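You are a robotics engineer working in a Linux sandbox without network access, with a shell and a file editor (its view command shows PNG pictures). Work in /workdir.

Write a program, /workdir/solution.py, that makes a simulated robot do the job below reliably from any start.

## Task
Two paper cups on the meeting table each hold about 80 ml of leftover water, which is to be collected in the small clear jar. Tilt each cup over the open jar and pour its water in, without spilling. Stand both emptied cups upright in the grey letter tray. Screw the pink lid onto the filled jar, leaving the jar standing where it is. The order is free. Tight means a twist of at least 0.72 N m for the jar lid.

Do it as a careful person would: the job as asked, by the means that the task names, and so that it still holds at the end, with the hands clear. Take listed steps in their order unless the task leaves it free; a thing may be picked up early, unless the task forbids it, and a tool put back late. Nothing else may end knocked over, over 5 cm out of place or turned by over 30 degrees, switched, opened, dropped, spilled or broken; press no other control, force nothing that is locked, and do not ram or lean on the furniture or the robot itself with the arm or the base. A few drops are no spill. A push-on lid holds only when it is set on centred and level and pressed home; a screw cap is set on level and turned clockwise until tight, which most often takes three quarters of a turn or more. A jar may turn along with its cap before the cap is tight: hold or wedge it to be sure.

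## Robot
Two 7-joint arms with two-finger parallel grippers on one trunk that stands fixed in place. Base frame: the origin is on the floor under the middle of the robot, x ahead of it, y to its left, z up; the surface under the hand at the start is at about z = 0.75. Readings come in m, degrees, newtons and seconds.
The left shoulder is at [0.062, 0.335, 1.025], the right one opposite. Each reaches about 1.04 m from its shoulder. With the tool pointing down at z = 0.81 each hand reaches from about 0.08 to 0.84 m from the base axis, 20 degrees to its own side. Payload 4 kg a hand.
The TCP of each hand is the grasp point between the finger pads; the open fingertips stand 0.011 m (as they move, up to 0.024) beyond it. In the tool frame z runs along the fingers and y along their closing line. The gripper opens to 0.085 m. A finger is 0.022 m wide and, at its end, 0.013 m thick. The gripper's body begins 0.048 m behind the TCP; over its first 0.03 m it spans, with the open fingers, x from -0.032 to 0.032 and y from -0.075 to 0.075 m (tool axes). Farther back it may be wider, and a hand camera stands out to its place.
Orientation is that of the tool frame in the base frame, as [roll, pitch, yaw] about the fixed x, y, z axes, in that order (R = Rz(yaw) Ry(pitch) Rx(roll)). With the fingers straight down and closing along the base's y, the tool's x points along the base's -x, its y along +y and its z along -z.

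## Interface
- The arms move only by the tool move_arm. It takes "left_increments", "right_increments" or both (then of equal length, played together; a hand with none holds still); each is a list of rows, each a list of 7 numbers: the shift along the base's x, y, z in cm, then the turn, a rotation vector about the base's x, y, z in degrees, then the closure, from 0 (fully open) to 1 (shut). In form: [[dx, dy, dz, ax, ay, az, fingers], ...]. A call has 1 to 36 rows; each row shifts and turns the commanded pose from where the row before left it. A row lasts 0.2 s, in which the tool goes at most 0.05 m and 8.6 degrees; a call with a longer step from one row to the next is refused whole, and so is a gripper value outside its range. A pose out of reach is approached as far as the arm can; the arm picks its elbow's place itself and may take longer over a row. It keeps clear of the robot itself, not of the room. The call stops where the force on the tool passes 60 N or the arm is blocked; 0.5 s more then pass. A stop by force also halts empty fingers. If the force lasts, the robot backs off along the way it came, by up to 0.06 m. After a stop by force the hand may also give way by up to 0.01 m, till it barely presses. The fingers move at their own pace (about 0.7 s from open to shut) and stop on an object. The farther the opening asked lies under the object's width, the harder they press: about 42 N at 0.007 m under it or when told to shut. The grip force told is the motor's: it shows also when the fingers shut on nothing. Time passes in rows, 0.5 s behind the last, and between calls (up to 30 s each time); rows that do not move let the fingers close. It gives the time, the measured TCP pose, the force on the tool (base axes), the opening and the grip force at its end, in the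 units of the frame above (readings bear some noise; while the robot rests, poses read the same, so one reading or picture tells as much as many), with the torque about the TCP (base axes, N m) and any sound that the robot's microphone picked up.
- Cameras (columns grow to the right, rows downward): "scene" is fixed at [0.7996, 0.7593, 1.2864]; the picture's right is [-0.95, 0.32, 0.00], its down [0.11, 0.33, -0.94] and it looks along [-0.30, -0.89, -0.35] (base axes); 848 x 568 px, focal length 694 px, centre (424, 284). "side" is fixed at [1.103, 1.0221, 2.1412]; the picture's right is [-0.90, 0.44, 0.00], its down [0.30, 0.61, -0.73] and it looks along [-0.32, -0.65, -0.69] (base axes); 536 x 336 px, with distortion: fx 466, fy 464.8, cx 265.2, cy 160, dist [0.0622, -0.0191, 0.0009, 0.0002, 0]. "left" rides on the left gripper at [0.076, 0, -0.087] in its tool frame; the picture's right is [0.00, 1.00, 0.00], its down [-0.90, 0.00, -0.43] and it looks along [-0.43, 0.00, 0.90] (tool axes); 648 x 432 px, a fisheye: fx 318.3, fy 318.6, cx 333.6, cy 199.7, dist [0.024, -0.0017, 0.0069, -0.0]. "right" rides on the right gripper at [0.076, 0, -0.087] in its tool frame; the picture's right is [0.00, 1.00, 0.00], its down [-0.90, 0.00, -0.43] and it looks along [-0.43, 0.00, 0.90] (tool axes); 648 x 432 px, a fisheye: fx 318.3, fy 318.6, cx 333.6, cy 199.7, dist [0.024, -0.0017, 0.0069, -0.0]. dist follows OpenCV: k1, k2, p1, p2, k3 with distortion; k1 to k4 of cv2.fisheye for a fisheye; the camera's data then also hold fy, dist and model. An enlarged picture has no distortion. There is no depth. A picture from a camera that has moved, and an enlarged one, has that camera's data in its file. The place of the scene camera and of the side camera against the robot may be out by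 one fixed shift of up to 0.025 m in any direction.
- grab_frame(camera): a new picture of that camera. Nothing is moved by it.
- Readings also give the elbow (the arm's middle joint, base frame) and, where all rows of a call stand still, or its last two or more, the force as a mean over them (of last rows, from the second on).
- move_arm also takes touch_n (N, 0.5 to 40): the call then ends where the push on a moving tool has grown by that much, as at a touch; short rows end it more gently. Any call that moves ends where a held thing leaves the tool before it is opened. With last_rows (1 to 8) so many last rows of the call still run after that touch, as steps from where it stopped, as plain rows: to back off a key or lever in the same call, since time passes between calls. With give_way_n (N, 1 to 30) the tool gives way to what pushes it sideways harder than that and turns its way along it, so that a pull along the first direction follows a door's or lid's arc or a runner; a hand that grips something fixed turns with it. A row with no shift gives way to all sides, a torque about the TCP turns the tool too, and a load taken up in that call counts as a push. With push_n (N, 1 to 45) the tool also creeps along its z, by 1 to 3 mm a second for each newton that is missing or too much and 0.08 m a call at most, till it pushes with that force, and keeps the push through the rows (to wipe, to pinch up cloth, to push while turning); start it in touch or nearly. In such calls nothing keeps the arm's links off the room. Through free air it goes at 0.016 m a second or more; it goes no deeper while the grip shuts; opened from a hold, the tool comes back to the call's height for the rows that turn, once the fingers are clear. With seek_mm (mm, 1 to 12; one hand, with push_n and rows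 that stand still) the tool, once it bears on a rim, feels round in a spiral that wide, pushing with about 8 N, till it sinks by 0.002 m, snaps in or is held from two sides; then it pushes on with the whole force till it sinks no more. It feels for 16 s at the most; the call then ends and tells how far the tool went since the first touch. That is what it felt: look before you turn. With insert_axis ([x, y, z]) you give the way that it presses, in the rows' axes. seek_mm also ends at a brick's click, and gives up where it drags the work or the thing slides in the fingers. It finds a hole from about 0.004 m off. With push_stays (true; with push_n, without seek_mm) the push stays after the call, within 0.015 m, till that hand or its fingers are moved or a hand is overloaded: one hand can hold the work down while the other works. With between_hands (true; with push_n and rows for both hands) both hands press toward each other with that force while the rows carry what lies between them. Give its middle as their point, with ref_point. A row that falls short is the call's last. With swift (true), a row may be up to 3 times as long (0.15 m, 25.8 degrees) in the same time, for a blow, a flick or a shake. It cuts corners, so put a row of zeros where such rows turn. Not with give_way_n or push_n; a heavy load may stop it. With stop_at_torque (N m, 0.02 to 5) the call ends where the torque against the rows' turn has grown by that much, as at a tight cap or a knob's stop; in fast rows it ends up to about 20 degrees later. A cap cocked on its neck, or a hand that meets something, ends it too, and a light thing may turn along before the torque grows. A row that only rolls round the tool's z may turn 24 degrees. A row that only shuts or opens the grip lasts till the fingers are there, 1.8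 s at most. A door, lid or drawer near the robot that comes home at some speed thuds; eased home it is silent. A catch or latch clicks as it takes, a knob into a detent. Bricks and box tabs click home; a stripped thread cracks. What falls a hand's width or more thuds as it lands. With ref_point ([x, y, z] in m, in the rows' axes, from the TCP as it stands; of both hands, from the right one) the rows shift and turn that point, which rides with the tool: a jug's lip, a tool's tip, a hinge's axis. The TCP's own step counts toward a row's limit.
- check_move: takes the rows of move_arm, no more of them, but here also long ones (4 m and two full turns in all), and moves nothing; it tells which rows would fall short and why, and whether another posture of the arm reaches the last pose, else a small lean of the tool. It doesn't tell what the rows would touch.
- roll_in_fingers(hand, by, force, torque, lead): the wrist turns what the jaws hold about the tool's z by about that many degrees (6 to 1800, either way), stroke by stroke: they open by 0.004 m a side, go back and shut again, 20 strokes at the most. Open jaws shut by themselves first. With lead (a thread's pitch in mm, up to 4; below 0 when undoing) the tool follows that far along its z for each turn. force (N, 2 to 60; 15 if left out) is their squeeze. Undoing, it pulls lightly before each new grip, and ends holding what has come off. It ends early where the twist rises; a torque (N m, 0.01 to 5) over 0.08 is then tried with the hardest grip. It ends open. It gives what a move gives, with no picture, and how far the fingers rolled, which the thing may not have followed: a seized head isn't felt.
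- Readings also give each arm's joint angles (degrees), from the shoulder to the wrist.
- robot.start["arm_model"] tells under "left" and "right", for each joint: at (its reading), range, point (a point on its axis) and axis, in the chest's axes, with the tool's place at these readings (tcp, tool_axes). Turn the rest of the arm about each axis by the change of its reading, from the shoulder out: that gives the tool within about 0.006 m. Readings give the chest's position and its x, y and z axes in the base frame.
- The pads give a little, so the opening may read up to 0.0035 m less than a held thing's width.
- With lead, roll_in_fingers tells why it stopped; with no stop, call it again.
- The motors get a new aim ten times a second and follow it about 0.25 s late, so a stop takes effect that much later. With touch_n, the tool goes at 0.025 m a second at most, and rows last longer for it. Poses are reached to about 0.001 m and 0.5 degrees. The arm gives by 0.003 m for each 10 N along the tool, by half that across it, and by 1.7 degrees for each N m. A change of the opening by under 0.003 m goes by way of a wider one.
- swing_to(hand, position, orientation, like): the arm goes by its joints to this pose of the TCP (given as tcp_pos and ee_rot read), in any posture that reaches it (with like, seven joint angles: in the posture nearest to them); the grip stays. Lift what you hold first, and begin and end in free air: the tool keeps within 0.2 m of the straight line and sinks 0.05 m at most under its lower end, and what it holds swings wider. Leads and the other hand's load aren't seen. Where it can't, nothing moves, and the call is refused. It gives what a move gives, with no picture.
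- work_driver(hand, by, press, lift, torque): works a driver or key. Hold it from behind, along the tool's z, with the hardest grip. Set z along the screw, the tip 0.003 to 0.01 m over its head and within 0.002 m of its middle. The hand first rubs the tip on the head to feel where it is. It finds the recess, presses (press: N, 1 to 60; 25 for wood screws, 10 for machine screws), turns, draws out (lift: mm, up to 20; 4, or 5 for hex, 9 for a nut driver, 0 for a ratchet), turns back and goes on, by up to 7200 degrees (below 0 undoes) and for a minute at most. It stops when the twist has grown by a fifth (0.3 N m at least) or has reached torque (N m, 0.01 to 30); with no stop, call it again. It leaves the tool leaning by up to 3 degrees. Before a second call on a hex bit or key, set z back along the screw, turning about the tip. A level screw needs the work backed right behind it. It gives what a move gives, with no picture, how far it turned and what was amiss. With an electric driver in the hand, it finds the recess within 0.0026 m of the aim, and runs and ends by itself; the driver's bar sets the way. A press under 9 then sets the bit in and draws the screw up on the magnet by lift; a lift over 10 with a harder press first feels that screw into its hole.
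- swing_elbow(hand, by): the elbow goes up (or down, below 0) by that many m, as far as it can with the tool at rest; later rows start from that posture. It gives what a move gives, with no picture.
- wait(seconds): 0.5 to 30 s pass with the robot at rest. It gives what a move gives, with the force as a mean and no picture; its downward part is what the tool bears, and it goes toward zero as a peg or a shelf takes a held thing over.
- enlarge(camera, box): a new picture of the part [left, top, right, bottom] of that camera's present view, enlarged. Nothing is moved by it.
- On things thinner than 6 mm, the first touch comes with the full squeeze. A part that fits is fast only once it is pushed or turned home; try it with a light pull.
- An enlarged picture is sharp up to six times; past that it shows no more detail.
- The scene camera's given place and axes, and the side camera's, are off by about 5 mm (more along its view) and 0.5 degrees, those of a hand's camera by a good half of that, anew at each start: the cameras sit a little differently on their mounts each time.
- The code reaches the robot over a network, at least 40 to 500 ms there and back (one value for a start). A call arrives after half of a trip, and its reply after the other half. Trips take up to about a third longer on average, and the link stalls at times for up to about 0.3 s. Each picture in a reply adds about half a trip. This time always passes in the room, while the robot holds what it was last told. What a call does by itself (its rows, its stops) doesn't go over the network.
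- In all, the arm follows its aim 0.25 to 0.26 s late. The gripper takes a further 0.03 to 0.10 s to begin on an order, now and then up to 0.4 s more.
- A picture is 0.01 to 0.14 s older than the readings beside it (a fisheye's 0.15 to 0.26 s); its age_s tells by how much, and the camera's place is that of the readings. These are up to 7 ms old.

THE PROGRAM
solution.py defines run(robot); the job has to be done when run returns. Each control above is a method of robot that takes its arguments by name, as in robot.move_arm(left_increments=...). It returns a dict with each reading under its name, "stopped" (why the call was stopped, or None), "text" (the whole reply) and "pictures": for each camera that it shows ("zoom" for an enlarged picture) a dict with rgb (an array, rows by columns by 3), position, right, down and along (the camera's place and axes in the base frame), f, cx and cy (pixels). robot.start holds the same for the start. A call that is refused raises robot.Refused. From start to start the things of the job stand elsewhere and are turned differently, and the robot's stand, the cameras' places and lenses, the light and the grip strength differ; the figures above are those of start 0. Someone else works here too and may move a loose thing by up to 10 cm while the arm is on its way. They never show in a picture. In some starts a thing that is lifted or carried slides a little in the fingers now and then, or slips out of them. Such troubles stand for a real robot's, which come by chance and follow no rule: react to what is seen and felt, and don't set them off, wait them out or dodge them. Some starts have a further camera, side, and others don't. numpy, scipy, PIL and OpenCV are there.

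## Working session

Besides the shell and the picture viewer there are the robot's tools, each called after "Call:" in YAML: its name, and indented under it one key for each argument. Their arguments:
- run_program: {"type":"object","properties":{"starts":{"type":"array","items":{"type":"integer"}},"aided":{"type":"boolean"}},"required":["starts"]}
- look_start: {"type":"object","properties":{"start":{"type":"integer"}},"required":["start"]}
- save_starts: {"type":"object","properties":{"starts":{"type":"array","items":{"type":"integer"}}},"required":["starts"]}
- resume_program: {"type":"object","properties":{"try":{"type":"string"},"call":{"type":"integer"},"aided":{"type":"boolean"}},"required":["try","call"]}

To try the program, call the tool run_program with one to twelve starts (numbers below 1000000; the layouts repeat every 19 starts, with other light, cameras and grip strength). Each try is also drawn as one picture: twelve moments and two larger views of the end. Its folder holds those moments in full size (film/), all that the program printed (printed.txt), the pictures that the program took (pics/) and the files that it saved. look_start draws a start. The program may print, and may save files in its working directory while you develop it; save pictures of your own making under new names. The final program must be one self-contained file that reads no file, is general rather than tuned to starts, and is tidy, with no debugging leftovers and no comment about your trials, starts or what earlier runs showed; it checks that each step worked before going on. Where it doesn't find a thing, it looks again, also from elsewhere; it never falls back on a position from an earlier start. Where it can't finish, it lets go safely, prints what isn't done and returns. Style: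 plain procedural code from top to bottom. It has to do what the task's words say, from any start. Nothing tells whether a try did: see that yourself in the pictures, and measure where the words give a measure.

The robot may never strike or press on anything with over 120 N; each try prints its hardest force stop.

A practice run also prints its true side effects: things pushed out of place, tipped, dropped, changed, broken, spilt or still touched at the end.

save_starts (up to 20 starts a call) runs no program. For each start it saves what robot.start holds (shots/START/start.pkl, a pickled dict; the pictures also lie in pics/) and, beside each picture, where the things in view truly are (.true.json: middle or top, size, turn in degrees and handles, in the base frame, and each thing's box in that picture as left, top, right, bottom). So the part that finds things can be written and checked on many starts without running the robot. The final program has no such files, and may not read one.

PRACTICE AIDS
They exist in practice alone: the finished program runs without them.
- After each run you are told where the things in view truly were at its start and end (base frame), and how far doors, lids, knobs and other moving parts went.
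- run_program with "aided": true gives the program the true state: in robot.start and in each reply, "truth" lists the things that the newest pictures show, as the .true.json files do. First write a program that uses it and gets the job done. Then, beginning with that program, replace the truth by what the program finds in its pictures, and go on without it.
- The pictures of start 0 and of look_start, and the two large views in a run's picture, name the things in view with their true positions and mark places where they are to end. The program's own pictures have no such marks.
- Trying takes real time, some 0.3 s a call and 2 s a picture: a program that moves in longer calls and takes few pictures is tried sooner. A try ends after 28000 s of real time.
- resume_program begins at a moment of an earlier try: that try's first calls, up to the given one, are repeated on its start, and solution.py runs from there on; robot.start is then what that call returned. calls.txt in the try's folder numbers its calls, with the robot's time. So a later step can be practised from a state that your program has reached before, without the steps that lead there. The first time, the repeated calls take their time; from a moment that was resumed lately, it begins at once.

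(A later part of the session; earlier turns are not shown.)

```bash
cd /workdir; cat src/00_head.py src/10_geom.py src/50_plan.py
```

```text
"""Pour two paper cups into the jar, stand them in the letter tray, and screw the jar's lid on.

The hand cameras find the things. A pose is a row of x, y, z, azimuth, pitch and roll: the fingers
point along the azimuth, pitched down, and at no roll they close level, with the camera on top.
A plan is a list of poses. Each step makes many plans and takes the easiest that the arm can follow.
"""
from types import SimpleNamespace

import cv2
import numpy as np
from scipy.spatial.transform import Rotation

# The things (m). Heights count from the surface that a thing stands on.
TABLE = 0.75
CUP_HEIGHT, CUP_RIM, CUP_FOOT, CUP_TAPER = 0.112, 0.0448, 0.0295, 0.13
CUP_GIVE, CUP_SQUEEZE = 0.001, 0.006             # how far the rim yields to each N of grip, and at most
CUP_LYING = 82                                   # degrees by which a cup on its side is tilted
SLEEVE, BAND = (0.020, 0.0865), (0.045, 0.061)
JAR_HEIGHT, JAR_RADIUS = 0.093, 0.036
RING_HEIGHT, RING_RADIUS = 0.076, 0.029
LID_HEIGHT, LID_RADIUS = 0.015, 0.0305
LID_SEATED, THREAD_LEAD = 0.0845, 0.004
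TRAY_HALF, TRAY_INSET = np.array([0.1275, 0.1725]), 0.005
TRAY_WALL, TRAY_FLOOR, TRAY_STUB = 0.065, 0.004, 0.05

# The robot.
HANDS = ("left", "right")
SIDE = {"left": 1, "right": -1}
OTHER = {"left": "right", "right": "left"}
SHOULDER = {hand: np.array([0.062, 0.335 * SIDE[hand], 1.025]) for hand in HANDS}
UPPER_ARM, FOREARM, HAND_LENGTH = 0.4208, 0.3143, 0.3095
FULL_GAP = 0.085
CAMERA_MOUNT, CAMERA_TILT = np.array([0.076, 0.0, -0.087]), np.radians(25.5)
UP = np.array([0.0, 0.0, 1.0])

# How the things are handled.
TRAVEL = 0.22                                    # height of the TCP at which a held cup clears everything
CUP_PITCH, CUP_GRIP, CUP_AHEAD, CUP_GAP = 14, 0.064, 0.002, 0.0685
CUP_SLACK, CUP_FIRM = 2.3, 3.3                   # N of grip; a much harder one creases the paper
CUP_FREE = 0.068                                 # height of the TCP up to which the open fingers are free of a cup
CUP_LEANS = (0, 8, 15)                           # degrees by which a cup may be set down on the edge of its foot
CUP_LOW_GRIP = 0.033                             # height at which a tipped cup is gripped from the side of its foot
JAR_PITCH, JAR_GRIP, JAR_AHEAD = 6, 0.052, 0.008
LID_GRIP, LID_LOOSE, LID_TRAVEL = 0.021, 0.07, 0.18
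LID_PITCHES = (90, 80, 72, 65)                   # a leaning hand reaches farther
HANDOVER = np.array([0.6, 0.0, 1.2])             # where the hands meet to turn the lid over
TIGHT, TIGHT_ENOUGH = 1.05, 0.8                  # N m
POUR = np.array([                                # tilt; the lip's distance short of the jar's axis, and over its mouth
    [40, 0.012, 0.125], [40, 0.012, 0.05], [54, 0.008, 0.028], [64, 0.006, 0.017],
    [73, 0.005, 0.013], [90, 0.004, 0.012], [108, 0.002, 0.012]])
GLANCES = ((30, 30), (30, 55), (0, 30), (0, 60), (-35, 35), (45, 20), (-35, 60))    # inward azimuth, pitch


# ---------------------------------------------------------------- geometry

def length(v):
    return np.sqrt(np.einsum("...i,...i", v, v))


def unit(v):
    return v / np.maximum(length(v), 1e-12)[..., None]


def heading(degrees):
    """Level unit vectors that point this many degrees left of the base's x."""
    a = np.radians(degrees)
    return np.stack([np.cos(a), np.sin(a), np.zeros_like(a)], -1)


def bearing(v):
    return np.degrees(np.arctan2(v[..., 1], v[..., 0]))


def at(xy, height):
    """Points at a height over the table."""
    xy = np.asarray(xy, float)[..., :2]
    return np.concatenate([xy, np.full(xy.shape[:-1] + (1,), TABLE + height)], -1)


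def grid(*axes):
    return np.stack(np.meshgrid(*axes, indexing="ij"), -1).reshape(-1, len(axes))


def square(half, step):
    return grid(*[np.arange(-half, half + step / 2, step)] * 2)


def line(a, b, count):
    return a[..., None, :] + np.linspace(0, 1, count)[:, None] * (b - a)[..., None, :]


def arc(centre, radius, azimuth, start, stop, count):
    """Level arcs, with their ends given in degrees from an azimuth."""
    return centre[..., None, :] + radius * heading(np.asarray(azimuth)[..., None] + np.linspace(start, stop, count))


def on_tray(tray, points):
    """Points given along the tray's own x and y, on the table, for rows of x, y, yaw."""
    yaw = tray[..., 2:]
    return at(tray, 0)[..., None, :] + points[:, :1] * heading(yaw) + points[:, 1:] * heading(yaw + 90)


def tray_outline(tray, inset=0.0):
    """The tray's wall on the table, anticlockwise from one end of the gap in its front to the other."""
    x, y = TRAY_HALF - inset
    return on_tray(tray, np.array([[x - TRAY_STUB, -y], [x, -y], [x, y], [-x, y], [-x, -y], [TRAY_STUB - x, -y]]))


def poses(points, azimuth, pitch, roll=0.0):
    return np.stack(np.broadcast_arrays(*np.moveaxis(points, -1, 0), azimuth, pitch, roll), -1).astype(float)


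def frames(pose):
    """The tool's axes at poses, as the columns of matrices."""
    turns = Rotation.from_euler("ZYZ", pose.reshape(-1, 6)[:, 3:] + [0, 90, 180], degrees=True)
    return turns.as_matrix().reshape(pose.shape[:-1] + (3, 3))


def shifted(pose, back=0.0, up=0.0):
    """Poses drawn back against their azimuth and raised."""
    return np.concatenate([pose[..., :3] - back * heading(pose[..., 3]) + up * UP, pose[..., 3:]], -1)


def drawn_back(pose, distance):
    """Poses drawn back along the fingers."""
    return np.concatenate([pose[..., :3] - distance * frames(pose)[..., 2], pose[..., 3:]], -1)


def raised(pose, height=TRAVEL):
    return shifted(pose, up=np.maximum(TABLE + height - pose[..., 2:3], 0))


def at_height(pose, height):
    return shifted(pose, up=TABLE + height - pose[..., 2:3])


def unrolled(pose):
    return pose * [1, 1, 1, 1, 1, 0]


# ---------------------------------------------------------------- planning

def arm_links(hand, pose):
    """The wrist from the shoulder, and the directions of the upper arm and the forearm with the elbow up."""
    wrist = pose[..., :3] - HAND_LENGTH * frames(pose)[..., 2] - SHOULDER[hand]
    out, span = unit(wrist), length(wrist)[..., None]
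    along = (UPPER_ARM ** 2 - FOREARM ** 2 + span ** 2) / (2 * span)
    elbow = along * out + np.sqrt((UPPER_ARM ** 2 - along ** 2).clip(1e-6)) * unit(UP - out * out[..., 2:])
    return wrist, unit(elbow), unit(wrist - elbow)


def wrist_angles(pose, upper, fore):
    """The wrist's joint angles. It is bent down for steep poses and up for flat ones, which keeps it off its limits."""
    hinge = unit(np.cross(upper, fore))
    m = np.stack([np.cross(hinge, fore), hinge, fore], -2) @ frames(pose) * [-1, -1, 1]
    side = np.where(pose[..., 4] > 60, 1, -1)
    return np.degrees([np.arctan2(side * m[..., 1, 2], side * m[..., 0, 2]), side * np.arccos(m[..., 2, 2].clip(-1, 1)),
                       np.arctan2(side * m[..., 2, 1], -side * m[..., 2, 0])])


def joint_angles(hand, pose, present):
    """The joint angles for a pose with the elbow up. A nearly straight wrist bends the nearer way."""
    wrist, upper, fore = arm_links(hand, pose)
    angles = np.array([bearing(wrist), np.degrees(np.arctan2(upper @ heading(bearing(wrist)), upper[2])), 0,
                       np.degrees(np.arccos(upper @ fore)), *wrist_angles(pose, upper, fore)])
    angles *= [-1, 1, 1, 1, 1, 1, 1] if hand == "left" else [1, 1, -1, 1, -1, 1, -1]
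    flipped = angles * [1, 1, 1, 1, 1, -1, 1] - np.sign(angles) * [0, 0, 0, 0, 180, 0, 180]
    return flipped if abs(angles[5]) < 25 and length(flipped - present) < length(angles - present) else angles


def hand_balls(pose, gap, load=0.0):
    """Middles and radii of balls that fill the fingers, the hand with its fittings, the wrist and a load."""
    y = gap / 2
    paired = np.array([[0, y + 0.005, 0.002, 0.011], [0, y + 0.008, -0.025, 0.014], [0, y + 0.012, -0.05, 0.02],
                       [0, y + 0.012, -0.08, 0.02], [-0.05, 0.015, -0.094, 0.006], [-0.05, 0.015, -0.124, 0.006],
                       [0.058, 0.025, -0.16, 0.025]])
    single = [[0, 0, -0.078, 0.032], [0, 0, -0.12, 0.04], [0, 0, -0.18, 0.046], [0, 0, -0.245, 0.046],
              [0, 0, -0.31, 0.06], [-0.04, 0, -0.101, 0.016], [0.086, 0, -0.094, 0.02], [0, 0, 0, load]]
    balls = np.concatenate([paired, paired * [1, -1, 1, 1], single])
    return pose[..., None, :3] + balls[:, :3] @ np.swapaxes(frames(pose), -1, -2), balls[:, 3]


def clear_of(balls, start, stop, radius, height):
    """The least distance of balls from a wall along a line on the table; with no length, from a round thing."""
    middles, radii = balls
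    offset, run = middles[..., :2] - start[:2], stop[:2] - start[:2]
    share = (offset @ run / (run @ run + 1e-12)).clip(0, 1)
    beside = length(offset - share[..., None] * run) - radius
    return (np.hypot(beside.clip(0), (middles[..., 2] - TABLE - height).clip(0)) - radii).min(-1)


def among(thing, things):
    return any(thing is other for other in things)


def loose_things(job):
    """The things that are neither in a hand nor, like the lid in the end, on another one."""
    things = [job.jar, *job.cups, job.tray] + ([] if job.capped else [job.lid])
    return [thing for thing in things if not among(thing, job.held.values())]


def round_things(job, besides):
    return [thing for thing in loose_things(job) if thing.at is not None and not among(thing, (job.tray, *besides))]


def clearance(job, balls, besides):
    """The least distance of balls from the things, and from the chairs that may stand behind the table's edge."""
    behind, left = heading(job.edge[0]) * (job.edge[1] - 0.35), heading(job.edge[0] + 90)
    walls = [(behind - 2 * left, behind + 2 * left, 0.1, 0.22)]
    walls += [(thing.at, thing.at, thing.radius, thing.height) for thing in round_things(job, besides)]
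    if job.tray.at is not None:
        outline = tray_outline(job.tray.at)
        walls += [(a, b, 0.002, TRAY_WALL) for a, b in zip(outline, outline[1:])]
    return np.min([clear_of(balls, *wall) for wall in walls], 0)


def crowding(room):
    return np.where(room > 0.002, 3 * np.exp(-room.clip(0) / 0.012), np.inf)


def strain(hand, pose):
    """How near poses come to the arm's limits; infinite beyond them."""
    wrist, upper, fore = arm_links(hand, pose)
    span, (first, bend, last) = length(wrist), np.abs(wrist_angles(pose, upper, fore))
    twist = np.maximum(first, last) * np.minimum(bend / 30, 1)
    possible = (span > 0.27) & (span < 0.724) & (bend < 108) & (wrist[..., 0] > 0.08)
    return np.where(possible, ((span - 0.52) / 0.2) ** 4 + (bend / 100) ** 4 + (twist / 150) ** 8, np.inf)


def effort(job, hand, plans, gap, besides=(), load=0.0):
    """How awkward each plan is for an arm; infinite where it is out of reach or touches something."""
    askew = np.abs(plans[:, 0, 3] - bearing(plans[:, -1] - poses(SHOULDER[hand], 0, 0)))
    efforts = strain(hand, plans).max(1) + (askew / 90) ** 2
    possible = np.isfinite(efforts)
    balls = hand_balls(line(plans[possible, :-1], plans[possible, 1:], 4), gap, load)
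    efforts[possible] += crowding(clearance(job, balls, besides).min((1, 2)))
    return efforts


def azimuths(hand, spot, most):
    return bearing(at(spot, 0) - SHOULDER[hand]) + np.arange(-most, most + 1, 6.0)


def view_plans(job, hand, place):
    """Plans to bring a hand's camera close to a place, looking down at it from the side, and their efforts."""
    spot = at(place, TRAVEL)
    plans = shifted(poses(spot, azimuths(hand, spot, 90), 20), 0.2)[:, None].repeat(2, 1)
    return plans, effort(job, hand, plans, FULL_GAP)


def grip_poses(job, thing, azimuth, pitch):
    """The poses of the fingers round a cup or the jar. A steeper hand keeps farther back, clear of the rim."""
    height, usual_pitch, ahead = thing.grip
    grip = poses(at(thing.at, height + floor_height(job, thing.at)), azimuth, pitch)
    return shifted(grip, ahead + 0.0007 * (grip[..., 4:5] - usual_pitch))


def grip_plans(job, hand, thing):
    """Plans to come down behind a cup or the jar and put the open fingers round it, and their efforts."""
    turns, leans = grid(azimuths(hand, thing.at, 120), CUP_LEANS if floor_height(job, thing.at) else [0]).T
    grip = grip_poses(job, thing, turns, thing.grip[1] + leans)
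    before = shifted(grip, 0.08, 0.03 + 0.001 * leans[:, None])
    plans = np.stack([raised(before), before, grip], 1)
    besides = [thing, job.lid] if thing is job.jar else [thing]
    return plans, effort(job, hand, plans, FULL_GAP, besides) + strain(hand, raised(grip)) + 0.15 * leans


def upright_hold():
    """The middle of the rim and the axis of a cup just gripped, in the tool frame."""
    return np.array([[CUP_AHEAD, 0, CUP_HEIGHT - CUP_GRIP], UP]) @ frames(poses(np.zeros(3), 0, CUP_PITCH))


def upright_pitch(hold):
    """The hand's pitch at which a held cup is upright."""
    return np.degrees(np.arctan2(-hold[1, 2], hold[1, 0]))


def pour_poses(jar, azimuth, side, hold):
    """The poses that roll a held cup to one side with its lip over the jar's mouth."""
    rise = hold[1, 2] ** 2
    roll = np.degrees(np.arccos(((np.cos(np.radians(POUR[:, 0])) - rise) / (1 - rise)).clip(-1, 1)))
    pose = poses(np.zeros(3), np.asarray(azimuth)[..., None], upright_pitch(hold), side * roll)
    middle, axis = frames(pose) @ hold[0], frames(pose) @ hold[1]
    lip = middle + CUP_RIM * unit(axis * axis[..., 2:] - UP)
    pose[..., :3] = at(jar, JAR_HEIGHT) - POUR[:, 1:2] * heading(bearing(axis)) + POUR[:, 2:] * UP - lip
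    return pose


def pour_plans(job, hand, cup, hold):
    plans = np.concatenate([pour_poses(job.jar.at, azimuths(hand, job.jar.at, 90), side, hold) for side in (1, -1)])
    plans = np.concatenate([unrolled(raised(plans[:, :1])), plans], 1)
    return plans, effort(job, hand, plans, CUP_GAP, [cup, job.jar], load=0.06)


def stand_poses(spots, azimuth, lean, hold):
    """The poses at which a held cup, leaning away from the hand, stands on spots with the far edge of its foot."""
    pose = poses(spots + CUP_FOOT * heading(azimuth), azimuth, upright_pitch(hold) + lean)
    pose[..., :3] -= frames(pose) @ (hold[0] - CUP_HEIGHT * hold[1] + CUP_FOOT * unit(np.cross(hold[1], [0, 1, 0])))
    return pose


def hover_poses(stand):
    """The poses down to which a cup is kept upright on its way to standing."""
    return poses(stand[..., :3] + 0.04 * UP, stand[..., 3], np.minimum(stand[..., 4], CUP_PITCH))


def stand_plans(job, hand, cup, hold, spots):
    """Plans to stand a held cup on one of the spots and draw the hand back, their efforts and their spots."""
    number, turns, leans = grid(np.arange(len(spots)), azimuths(hand, spots.mean(0), 84)[::2], CUP_LEANS).T
    spots = spots[number.astype(int)]
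    stand = stand_poses(spots, turns, leans, hold)
    hover, free = hover_poses(stand), at_height(stand, spots[:, 2:] - TABLE + CUP_FREE)
    away = shifted(free, 0.075, 0.035)
    plans = np.stack([raised(hover), hover, stand, free, away, raised(away)], 1)
    middles, radii = hand_balls(stand, FULL_GAP)
    room = np.min([(middles[..., 2] - radii).min(1) - spots[:, 2] + 0.01,
                   *(length(spots[:, :2] - other.at) - 2 * CUP_RIM for other in round_things(job, [cup]))], 0)
    return plans, effort(job, hand, plans, FULL_GAP, [cup]) + crowding(room) + 0.04 * leans, spots


def tray_plans(job, hand, cup, hold):
    inside = grid(np.linspace(-0.07, 0.07, 8), np.linspace(-0.115, 0.115, 13))
    plans, efforts, spots = stand_plans(job, hand, cup, hold, on_tray(job.tray.at, inside) + TRAY_FLOOR * UP)
    return plans, efforts + crowding(-beside_tray(job, spots[:, :2]) - CUP_RIM), spots


def table_plans(job, hand, cup, hold, near):
    """Plans to stand a held cup on the table beside its way to the jar, the nearer to a point the better."""
    spots = (line(cup.at, cup.at if job.jar.at is None else job.jar.at, 8)[:, None] + square(0.06, 0.06)).reshape(-1, 2)
    plans, efforts, spots = stand_plans(job, hand, cup, hold, at(spots, 0))
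    room = np.minimum(spots @ heading(job.edge[0]) - job.edge[1] - 0.05, beside_tray(job, spots[:, :2]) - CUP_RIM)
    return plans, efforts + crowding(room) + length(spots[:, :2] - near) / 0.08, spots


def tipped_plans(job, hand):
    """Plans to put the open fingers round the tipped cup, and their efforts. Only a steep grip can stand it up."""
    azimuth, tilt = job.tipped.at[2:]
    turns, flatter = grid(np.linspace(-20, 20, 5), np.arange(0, 71, 10)).T
    spots = tipped_axis(job.tipped.at, np.where(flatter > 20, CUP_LOW_GRIP, CUP_GRIP)[:, None])[0]
    grip = poses(spots - 0.003 * UP, azimuth + turns, np.maximum(tilt - flatter, 0) + CUP_PITCH)
    before = drawn_back(grip, 0.07)
    plans = np.stack([raised(before), before, grip], 1)
    awkward = (turns / 15) ** 2 + 0.03 * flatter + 6 * (flatter > 20)
    return plans, effort(job, hand, plans, FULL_GAP) + strain(hand, raised(grip)) + awkward


def free_spots(job, room):
    """Spots on the table round the jar that have this much room on all sides."""
    spots = at(job.jar.at + square(0.24, 0.04), 0)
    on_table = np.minimum(spots @ heading(job.edge[0]) - job.edge[1], beside_tray(job, spots[:, :2]))
    return spots[np.minimum(on_table, clearance(job, (spots[:, None], 0), [])) > room]


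def lay_plans(job, hand, pitch):
    """Plans to lay a held cup on the table where it can then be gripped from straight above, and their efforts."""
    spots = free_spots(job, 0.1)
    number, turns = grid(np.arange(len(spots)), azimuths(hand, job.jar.at, 90)[::3]).T
    spots = at(spots[number.astype(int)], CUP_FOOT + CUP_TAPER * CUP_LOW_GRIP)
    lay = poses(spots, turns, pitch)
    plans = np.stack([raised(lay), lay, drawn_back(lay, 0.05)], 1)
    later = np.min([strain(taker, raised(poses(spots, turns, 85))) for taker in HANDS], 0)
    return plans, effort(job, hand, plans, FULL_GAP, load=0.1) + later


def beside_tray(job, spots):
    """How far spots lie outside the tray's wall; below 0 inside it."""
    if job.tray.at is None:
        return np.full(spots.shape[:-1], np.inf)
    sides = heading(job.tray.at[2] + np.array([0, 90]))[:, :2]
    return (np.abs((spots - job.tray.at[:2]) @ sides.T) - TRAY_HALF).max(-1)


def floor_height(job, spot):
    return TRAY_FLOOR if beside_tray(job, spot) < 0 else 0.0


def stored(job, cup):
    """Whether a cup has been emptied and stood in the tray; one that has fallen into it doesn't count."""
    return cup.stood and not cup.full and cup.at is not None and beside_tray(job, cup.at) < 0.01 - CUP_FOOT


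def room_for_next(job, cup, spots):
    """For each spot of a cup in the tray, the least effort with which the other cup can then be stood there."""
    later = [other for other in job.cups if other is not cup and other.at is not None and not stored(job, other)]
    if not later:
        return 0.0
    first = best_hand(job, later[0])
    options = [tray_plans(job, hand, later[0], upright_hold()) for hand in (first, OTHER[first])]
    plans, efforts, places = (np.concatenate(parts) for parts in zip(*options))
    efforts[len(efforts) // 2:] += 5
    possible = np.isfinite(efforts)
    balls = hand_balls(plans[possible, 3:5], FULL_GAP)
    distinct, which = np.unique(spots, axis=0, return_inverse=True)
    rooms = [np.minimum(clear_of(balls, spot, spot, CUP_RIM, CUP_HEIGHT).min(1),
                        length(places[possible] - spot) - 2 * CUP_RIM) for spot in distinct]
    return (efforts[possible] + crowding(np.array(rooms))).min(1, initial=30)[which.ravel()]


def best_hand(job, cup):
    """The hand that can grip a cup and do most of what is left to do with it."""
    def burden(hand):
        grip = grip_plans(job, hand, cup)[1].min()
        pour = pour_plans(job, hand, cup, upright_hold())[1].min(initial=40) if cup.full else 0
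        return grip + pour + tray_plans(job, hand, cup, upright_hold())[1].min(initial=20) + 3 * cup.tries[hand]

    return min(HANDS, key=burden)


def grip_height(pitch):
    """How high the TCP is over the foot of a gripped lid; the corners of leaning fingers hang lower."""
    return LID_GRIP + 0.008 * np.cos(np.radians(pitch))


def lid_plans(job, hand, spot, pitch):
    """Plans to come down on the lid at a spot, and their efforts."""
    grip = poses(at(spot, grip_height(pitch) + floor_height(job, spot)), azimuths(hand, spot, 120), pitch)
    plans = np.stack([raised(grip, LID_TRAVEL), grip], 1)
    return plans, effort(job, hand, plans, FULL_GAP, [job.lid])


def lid_place(job, hand):
    """A free spot for the lid that this hand reaches, and if possible the other one too, and this hand's pitch."""
    def burden(option):
        own, other = (lid_plans(job, side, *option)[1] for side in (hand, OTHER[hand]))
        return own.min() + other.min(initial=10) + 0.04 * (90 - option[1])

    return min(((spot[:2], pitch) for spot in free_spots(job, 0.08) for pitch in LID_PITCHES[::2]), key=burden)


def turn_poses(spot, height, turns, pitch, offset):
    """Poses at these azimuths that keep a point of the tool frame over a spot, at a height."""
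    pose = poses(at(spot, height), turns, pitch)
    pose[..., :3] -= frames(pose) @ offset
    return pose


def stroke(job, hand, pitch, holder_pose):
    """The azimuths, in clockwise order, of the longest turn that a hand can make on the jar's lid."""
    turns = azimuths(hand, job.jar.at, 150)[::-1]
    pose = turn_poses(job.jar.at, LID_SEATED + LID_GRIP, turns, pitch, np.zeros(3))
    (ours, our_radii), (theirs, their_radii) = hand_balls(pose, LID_LOOSE), hand_balls(holder_pose, 2 * JAR_RADIUS)
    room = (length(ours[:, :, None] - theirs) - our_radii[:, None] - their_radii).min((1, 2))
    free = np.isfinite(strain(hand, pose) + strain(hand, shifted(pose, up=0.05))) & (room > 0)
    runs = np.split(turns, np.flatnonzero(~free))
    return max((run[np.isin(run, turns[free])] for run in runs), key=len)


def best_for_lid(job):
    """The hand, and its pitch, that can pick the lid up and make long strokes while the other one holds the jar."""
    def burden(option):
        hand, pitch = option
        plans, efforts = grip_plans(job, OTHER[hand], job.jar)
        steps = min(len(stroke(job, hand, pitch, plans[efforts.argmin(), -1])), 25) - 4
        pick = 0 if job.capped else lid_plans(job, hand, job.lid.at, pitch)[1].min()
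        return efforts.min() + pick + 40 / max(steps, 0.1) + 0.04 * (90 - pitch) + job.lid.tries.count(option)

    return min(((hand, pitch) for hand in HANDS for pitch in LID_PITCHES), key=burden)
```

```bash
cd /workdir; cat src/60_move.py src/70_look.py
```

```text
# ---------------------------------------------------------------- moving

def need(condition, trouble):
    if not condition:
        raise RuntimeError(trouble)


def attempt(job, step, *arguments):
    """Do a step. Gives whether it worked, and says so if it didn't."""
    try:
        step(job, *arguments)
    except Exception as trouble:
        print("Trouble:", trouble)
        return False
    return True


def measured(job, hand):
    """The TCP and the tool's axes, as last read."""
    turn = Rotation.from_euler("xyz", job.now[hand + "_ee_rot"], degrees=True)
    return np.array(job.now[hand + "_tcp_pos"]), turn.as_matrix()


def gripping(job, hand):
    return job.now[hand + "_gripper_force"] > 1.0 and job.now[hand + "_finger_gap"] > 0.05


def rows_for(job, hand, path):
    """The increments that lead from what a hand was last told through a path of poses."""
    points, axes = np.vstack([job.aim[hand][0], path[:, :3]]), np.concatenate([[job.aim[hand][1]], frames(path)])
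    turns = Rotation.from_matrix(axes[1:] @ np.swapaxes(axes[:-1], 1, 2)).as_rotvec(degrees=True)
    rows = np.c_[100 * np.diff(points, axis=0), turns, np.full(len(path), 1 - job.gap[hand] / FULL_GAP)]
    return {hand + "_increments": rows.tolist()}


def divided(start, plan, speed, spin):
    """A plan cut into steps of at most this many metres and degrees."""
    path = [start]
    for goal in np.reshape(plan, (-1, 6)):
        change = goal - path[-1]
        count = int(np.ceil(max(length(change[:3]) / speed, np.abs(change[3:]).sum() / spin, 1e-3)))
        path.extend(line(path[-1], goal, count + 1)[1:])


def note_arrival(job, hand, path):
    """Keep track of where a hand is after a path. Gives why it stopped short, or None, and the pose's number."""
    tcp, axes = measured(job, hand)
    turns = Rotation.from_matrix(axes @ np.swapaxes(frames(path), 1, 2)).as_rotvec(degrees=True)
    miss = length(path[:, :3] - tcp) + 0.002 * length(turns)
    trouble = job.now["stopped"] or ("out of reach" if miss[-1] > 0.02 else None)
    if trouble or "out of reach" in job.now["text"]:
        nearest = miss.argmin()
        job.pose[hand], job.aim[hand] = np.r_[tcp, path[nearest, 3:] + [turns[nearest, 2], 0, 0]], (tcp, axes)
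    else:
        job.pose[hand], job.aim[hand] = path[-1], (path[-1, :3], frames(path[-1]))
    return trouble, miss.argmin() if trouble else len(path) - 1


def try_move(job, hand, plan, speed=0.035, spin=7.0, **options):
    """Follow a plan and come to rest. Gives why the arm stopped short, or None."""
    path = divided(job.pose[hand], plan, speed, spin)
    path = np.vstack([path, path[-1]])
    while len(path):
        part = np.array_split(path, (len(path) + 35) // 36)[0]
        job.now = job.robot.move_arm(**rows_for(job, hand, part), **options)
        trouble, reached = note_arrival(job, hand, part)
        if trouble and not ("left the tool" in trouble and gripping(job, hand)):
            return trouble
        path = path[reached + 1:]
    return None


def move(job, hand, plan, **pace):
    trouble = try_move(job, hand, plan, **pace)
    need(not trouble, f"the {hand} arm stopped: {trouble}")


def set_gap(job, hand, gap):
    job.gap[hand] = gap
    job.now = job.robot.move_arm(**{hand + "_increments": [[0.0] * 6 + [1 - gap / FULL_GAP]] * 3})


def swing(job, hand, pose):
    """Go to a pose by the joints, into the posture with the elbow up. Gives whether it could be done."""
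    like = joint_angles(hand, pose, job.now[hand + "_joint angles"])
    turn = Rotation.from_matrix(frames(pose)).as_euler("xyz", degrees=True)
    try:
        job.now = job.robot.swing_to(hand=hand, position=pose[:3].tolist(), orientation=turn.tolist(),
                                     like=like.tolist())
    except job.robot.Refused:
        return False
    return not note_arrival(job, hand, pose[None])[0]


def wrist_pose(hand, wrist, inward, pitch):
    """The pose with the wrist so far ahead of, outside and above the shoulder, and the fingers turned inward."""
    pose = poses(SHOULDER[hand] + np.multiply(wrist, [1, SIDE[hand], 1]), -inward * SIDE[hand], pitch)
    pose[:3] += HAND_LENGTH * frames(pose)[:, 2]
    return pose


def route(hand, start, goal, stage):
    """Poses round the shoulder, so many degrees apart. From flat to steep the wrist straightens high in front."""
    if (start[4] > 60) != (goal[4] > 60):
        first, last = (wrist_pose(hand, [0.4, 0.05, 0.25], 0, 70 if pose[4] > 60 else 5) for pose in (start, goal))
        return [*route(hand, start, first, stage), last, *route(hand, last, goal, stage)]
    ends = np.array([start, goal])
    count = int(np.ceil(np.abs((goal - start) * [140, 140, 140, 1, 1, 1]).max() / stage - 0.01)) + 1
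    wrists = (ends[:, :3] - HAND_LENGTH * frames(ends)[..., 2] - SHOULDER[hand])[:, :2]
    way = line(start, goal, count)
    wrist = np.linspace(*length(wrists), count)[:, None] * heading(np.linspace(*bearing(wrists), count))
    way[:, :2] = (SHOULDER[hand] + wrist + HAND_LENGTH * frames(way)[..., 2])[:, :2]
    return way[1:]


def travel(job, hand, goal, height=TRAVEL):
    """Go up, over all things and down to a pose. The way over goes by the joints, which keeps the elbow up."""
    if job.pose[hand][2] < TABLE + height - 0.002:
        top = raised(job.pose[hand], height)
        move(job, hand, [top, unrolled(top)], speed=0.025)
    for pose in route(hand, job.pose[hand], raised(goal, height), 22 if hand in job.held else 50):
        if not swing(job, hand, pose):
            move(job, hand, pose)
    if goal[2] < TABLE + height - 0.002:
        move(job, hand, goal, speed=0.025)


def park(job, hand, glance=GLANCES[0]):
    """Bring a hand high up at its own side, from where its camera overlooks the table."""
    travel(job, hand, wrist_pose(hand, [0.15, 0.26, 0.36], *glance))


def in_reach(job, hand, plan):
    path = divided(job.pose[hand], plan, 0.02, 5)
    path = path[np.linspace(0, len(path) - 1, min(len(path), 36)).round().astype(int)]
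    return "fall short" not in job.robot.check_move(**rows_for(job, hand, path))["text"]


def choose(job, hand, plans, efforts, height=TRAVEL):
    """Go to the beginning of the easiest plan that the arm can follow, and give its number."""
    efforts = efforts.copy()
    for _ in range(8):
        best = efforts.argmin()
        if not np.isfinite(efforts[best]):
            break
        travel(job, hand, plans[best, 0], height)
        if in_reach(job, hand, plans[best]):
            return best
        efforts += 3 * np.exp(-length(plans[:, -1, 3:] - plans[best, -1, 3:]) / 20)
        efforts[best] = np.inf
    raise RuntimeError(f"the {hand} arm finds no way")


# ---------------------------------------------------------------- looking

def look(job, hand):
    """A new view from a hand's camera, placed by the hand's reading and by where the view shows the pads."""
    view = with_features(job.robot.grab_frame(camera=hand)["pictures"][hand])
    if job.gap[hand] == FULL_GAP and job.mount[hand][1] < 0.55:
        job.mount[hand] = max(job.mount[hand], camera_place(view), key=lambda found: found[1])
    tcp, axes = measured(job, hand)
    view.update(tcp=tcp, axes=axes, position=tcp + axes @ job.mount[hand][0])
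    if among(job.held.get(hand), job.cups):
        middle, axis = upright_hold() @ axes.T
        outline = project(view, oval(tcp + middle, axis, axes[:, 1], CUP_RIM + 0.004, 0))
        cv2.fillConvexPoly(view["grey"], cv2.convexHull(outline.astype(np.int32)), np.nan)
    return view


def unclaimed(job, thing, spots):
    """The spots at which no other cup is known to stand."""
    for other in round_things(job, [thing, job.jar, job.lid]):
        spots = spots[length(spots - other.at) > 0.06]
    return spots


def search_table(job, thing, views, besides=()):
    """Where on the whole table, besides some places, the views show a thing best, and the fit."""
    spots = square(1.1, thing.step) + [0.3, 0.1]
    spots = spots[(spots @ heading(job.edge[0])[:2] > job.edge[1]) & (length(spots) < 1.35)]
    for place in besides:
        spots = spots[length(spots - place[:2]) > 0.1]
    if thing is job.tray:
        patches = at(spots[:, None] + square(0.08, 0.04), 0)
        grey = np.nan_to_num([sample(view["grey"], project(view, patches)).mean(1) for view in views]).max(0)
        return find_tray(views, spots[np.argsort(-grey)[:120]], np.arange(0, 360, 12))
    spots = unclaimed(job, thing, spots)
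    if thing is job.tipped:
        return find_tipped(views, showing(views, *thing.sign, spots))
    return find_round(thing.fit, views, showing(views, *thing.sign, spots), thing.step)


def search_near(job, thing, view, last):
    """Where round a place a view shows a thing best, and the fit."""
    if thing is job.tray:
        return find_tray([view], last[:2] + square(0.12, 0.02), last[2] + np.arange(-30, 31, 10), last)
    if thing is job.tipped:
        return find_tipped([view], last[:2] + square(0.06, 0.01))
    spots = unclaimed(job, thing, last + square(0.12, 0.006))
    return find_round(thing.fit, [view], spots, 0.006, floor_height(job, last))


def close_view(job, hand, place):
    """A view of a place from close by, or None if the hand doesn't get there."""
    plans, efforts = view_plans(job, hand, place)
    if not np.isfinite(efforts.min()):
        return None
    travel(job, hand, plans[efforts.argmin(), 0])
    return look(job, hand)


def search_closely(job, thing, views):
    """Look from close by at the places where the views most nearly show a missing thing."""
    places = []
    while thing.at is None and len(places) < 3:
        places.append(search_table(job, thing, views, places)[0])
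        hand = min(HANDS, key=lambda hand: view_plans(job, hand, places[-1])[1].min())
        view = close_view(job, hand, places[-1])
        if view:
            place, fit = search_near(job, thing, view, places[-1])
            thing.at = place if fit > thing.sure + 0.1 else None
            park(job, hand)


def survey(job, wanted, least=1, enough=all):
    """Look over the table from the free hands, from ever new angles and then from close by, for the wanted things."""
    views, free = [], [hand for hand in HANDS if hand not in job.held]
    for count, glance in enumerate(GLANCES, 1):
        for hand in free:
            park(job, hand, glance)
            views.append(look(job, hand))
        for thing in wanted:
            if thing.at is None and count >= least:
                place, fit = search_table(job, thing, views[-2:] if thing is job.tipped else views)
                thing.at = place if fit > thing.sure else None
                if thing.at is not None and not job.edge[1]:
                    job.edge = find_table_edge(views, at(place, 0))
        if enough(thing.at is not None for thing in wanted):
            break
    for hand in free:
        park(job, hand)
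    for thing in wanted:
        if not job.held and not enough(other.at is not None for other in wanted):
            search_closely(job, thing, views)


def locate(job, *things):
    """Search for those of the things that are missing."""
    if any(thing.at is None for thing in things):
        survey(job, things)
    for thing in things:
        need(thing.at is not None, f"the {thing.name} is nowhere to be seen")


def track(job, thing, view):
    """Look for a thing round its last place and bring that up to date. Gives whether the view shows it."""
    place, fit = search_near(job, thing, view, thing.at)
    moved, near = length((place - thing.at)[:2]) > 0.025, length(at(place, 0) - view["position"]) < 0.45
    seen = fit > thing.sure * (1 if moved else 0.55)
    if seen and (moved or near and thing is not job.tray):
        thing.at = place
        job.inspected &= thing is not job.tray
    return seen


def as_planned(job, hand, *targets):
    """Look at all things again, and search for a target that is gone. Gives whether nothing has moved."""
    things = [thing for thing in loose_things(job) if thing.at is not None]
    before = [thing.at for thing in things]
    own, other = look(job, hand), look(job, OTHER[hand])
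    unseen = [thing for thing in things if not (track(job, thing, own) or track(job, thing, other))]
    gone = [thing for thing in unseen if among(thing, targets)]
    for thing in gone:
        thing.at = None
    locate(job, *gone)
    return not gone and all(length((thing.at - old)[:2]) < (0.012 if among(thing, targets) else 0.025)
                            for thing, old in zip(things, before))


def stays(job, hand, thing):
    """Look at a thing from close by. Gives whether it is still about where it was."""
    old = thing.at
    return track(job, thing, look(job, hand)) and length(thing.at - old) < 0.012


def tipped_stays(job, hand):
    """Look at the tipped cup from close by. Gives whether it lies about as it seemed to."""
    old = job.tipped.at
    place, fit = search_near(job, job.tipped, look(job, hand), old)
    need(fit > 0.8 * job.tipped.sure, "the tipped cup isn't where it was")
    job.tipped.at = place
    return length(place[:2] - old[:2]) < 0.015 and length(place[2:] - old[2:]) < 15


def inspect_tray(job, hand):
    """Find the tray's exact place from close by, while no held cup blocks the view."""
    view = close_view(job, hand, job.tray.at)
    if view:
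        place, fit = search_near(job, job.tray, view, job.tray.at)
        if fit > 0.55 * job.tray.sure:
            job.tray.at, job.inspected = place, True
```

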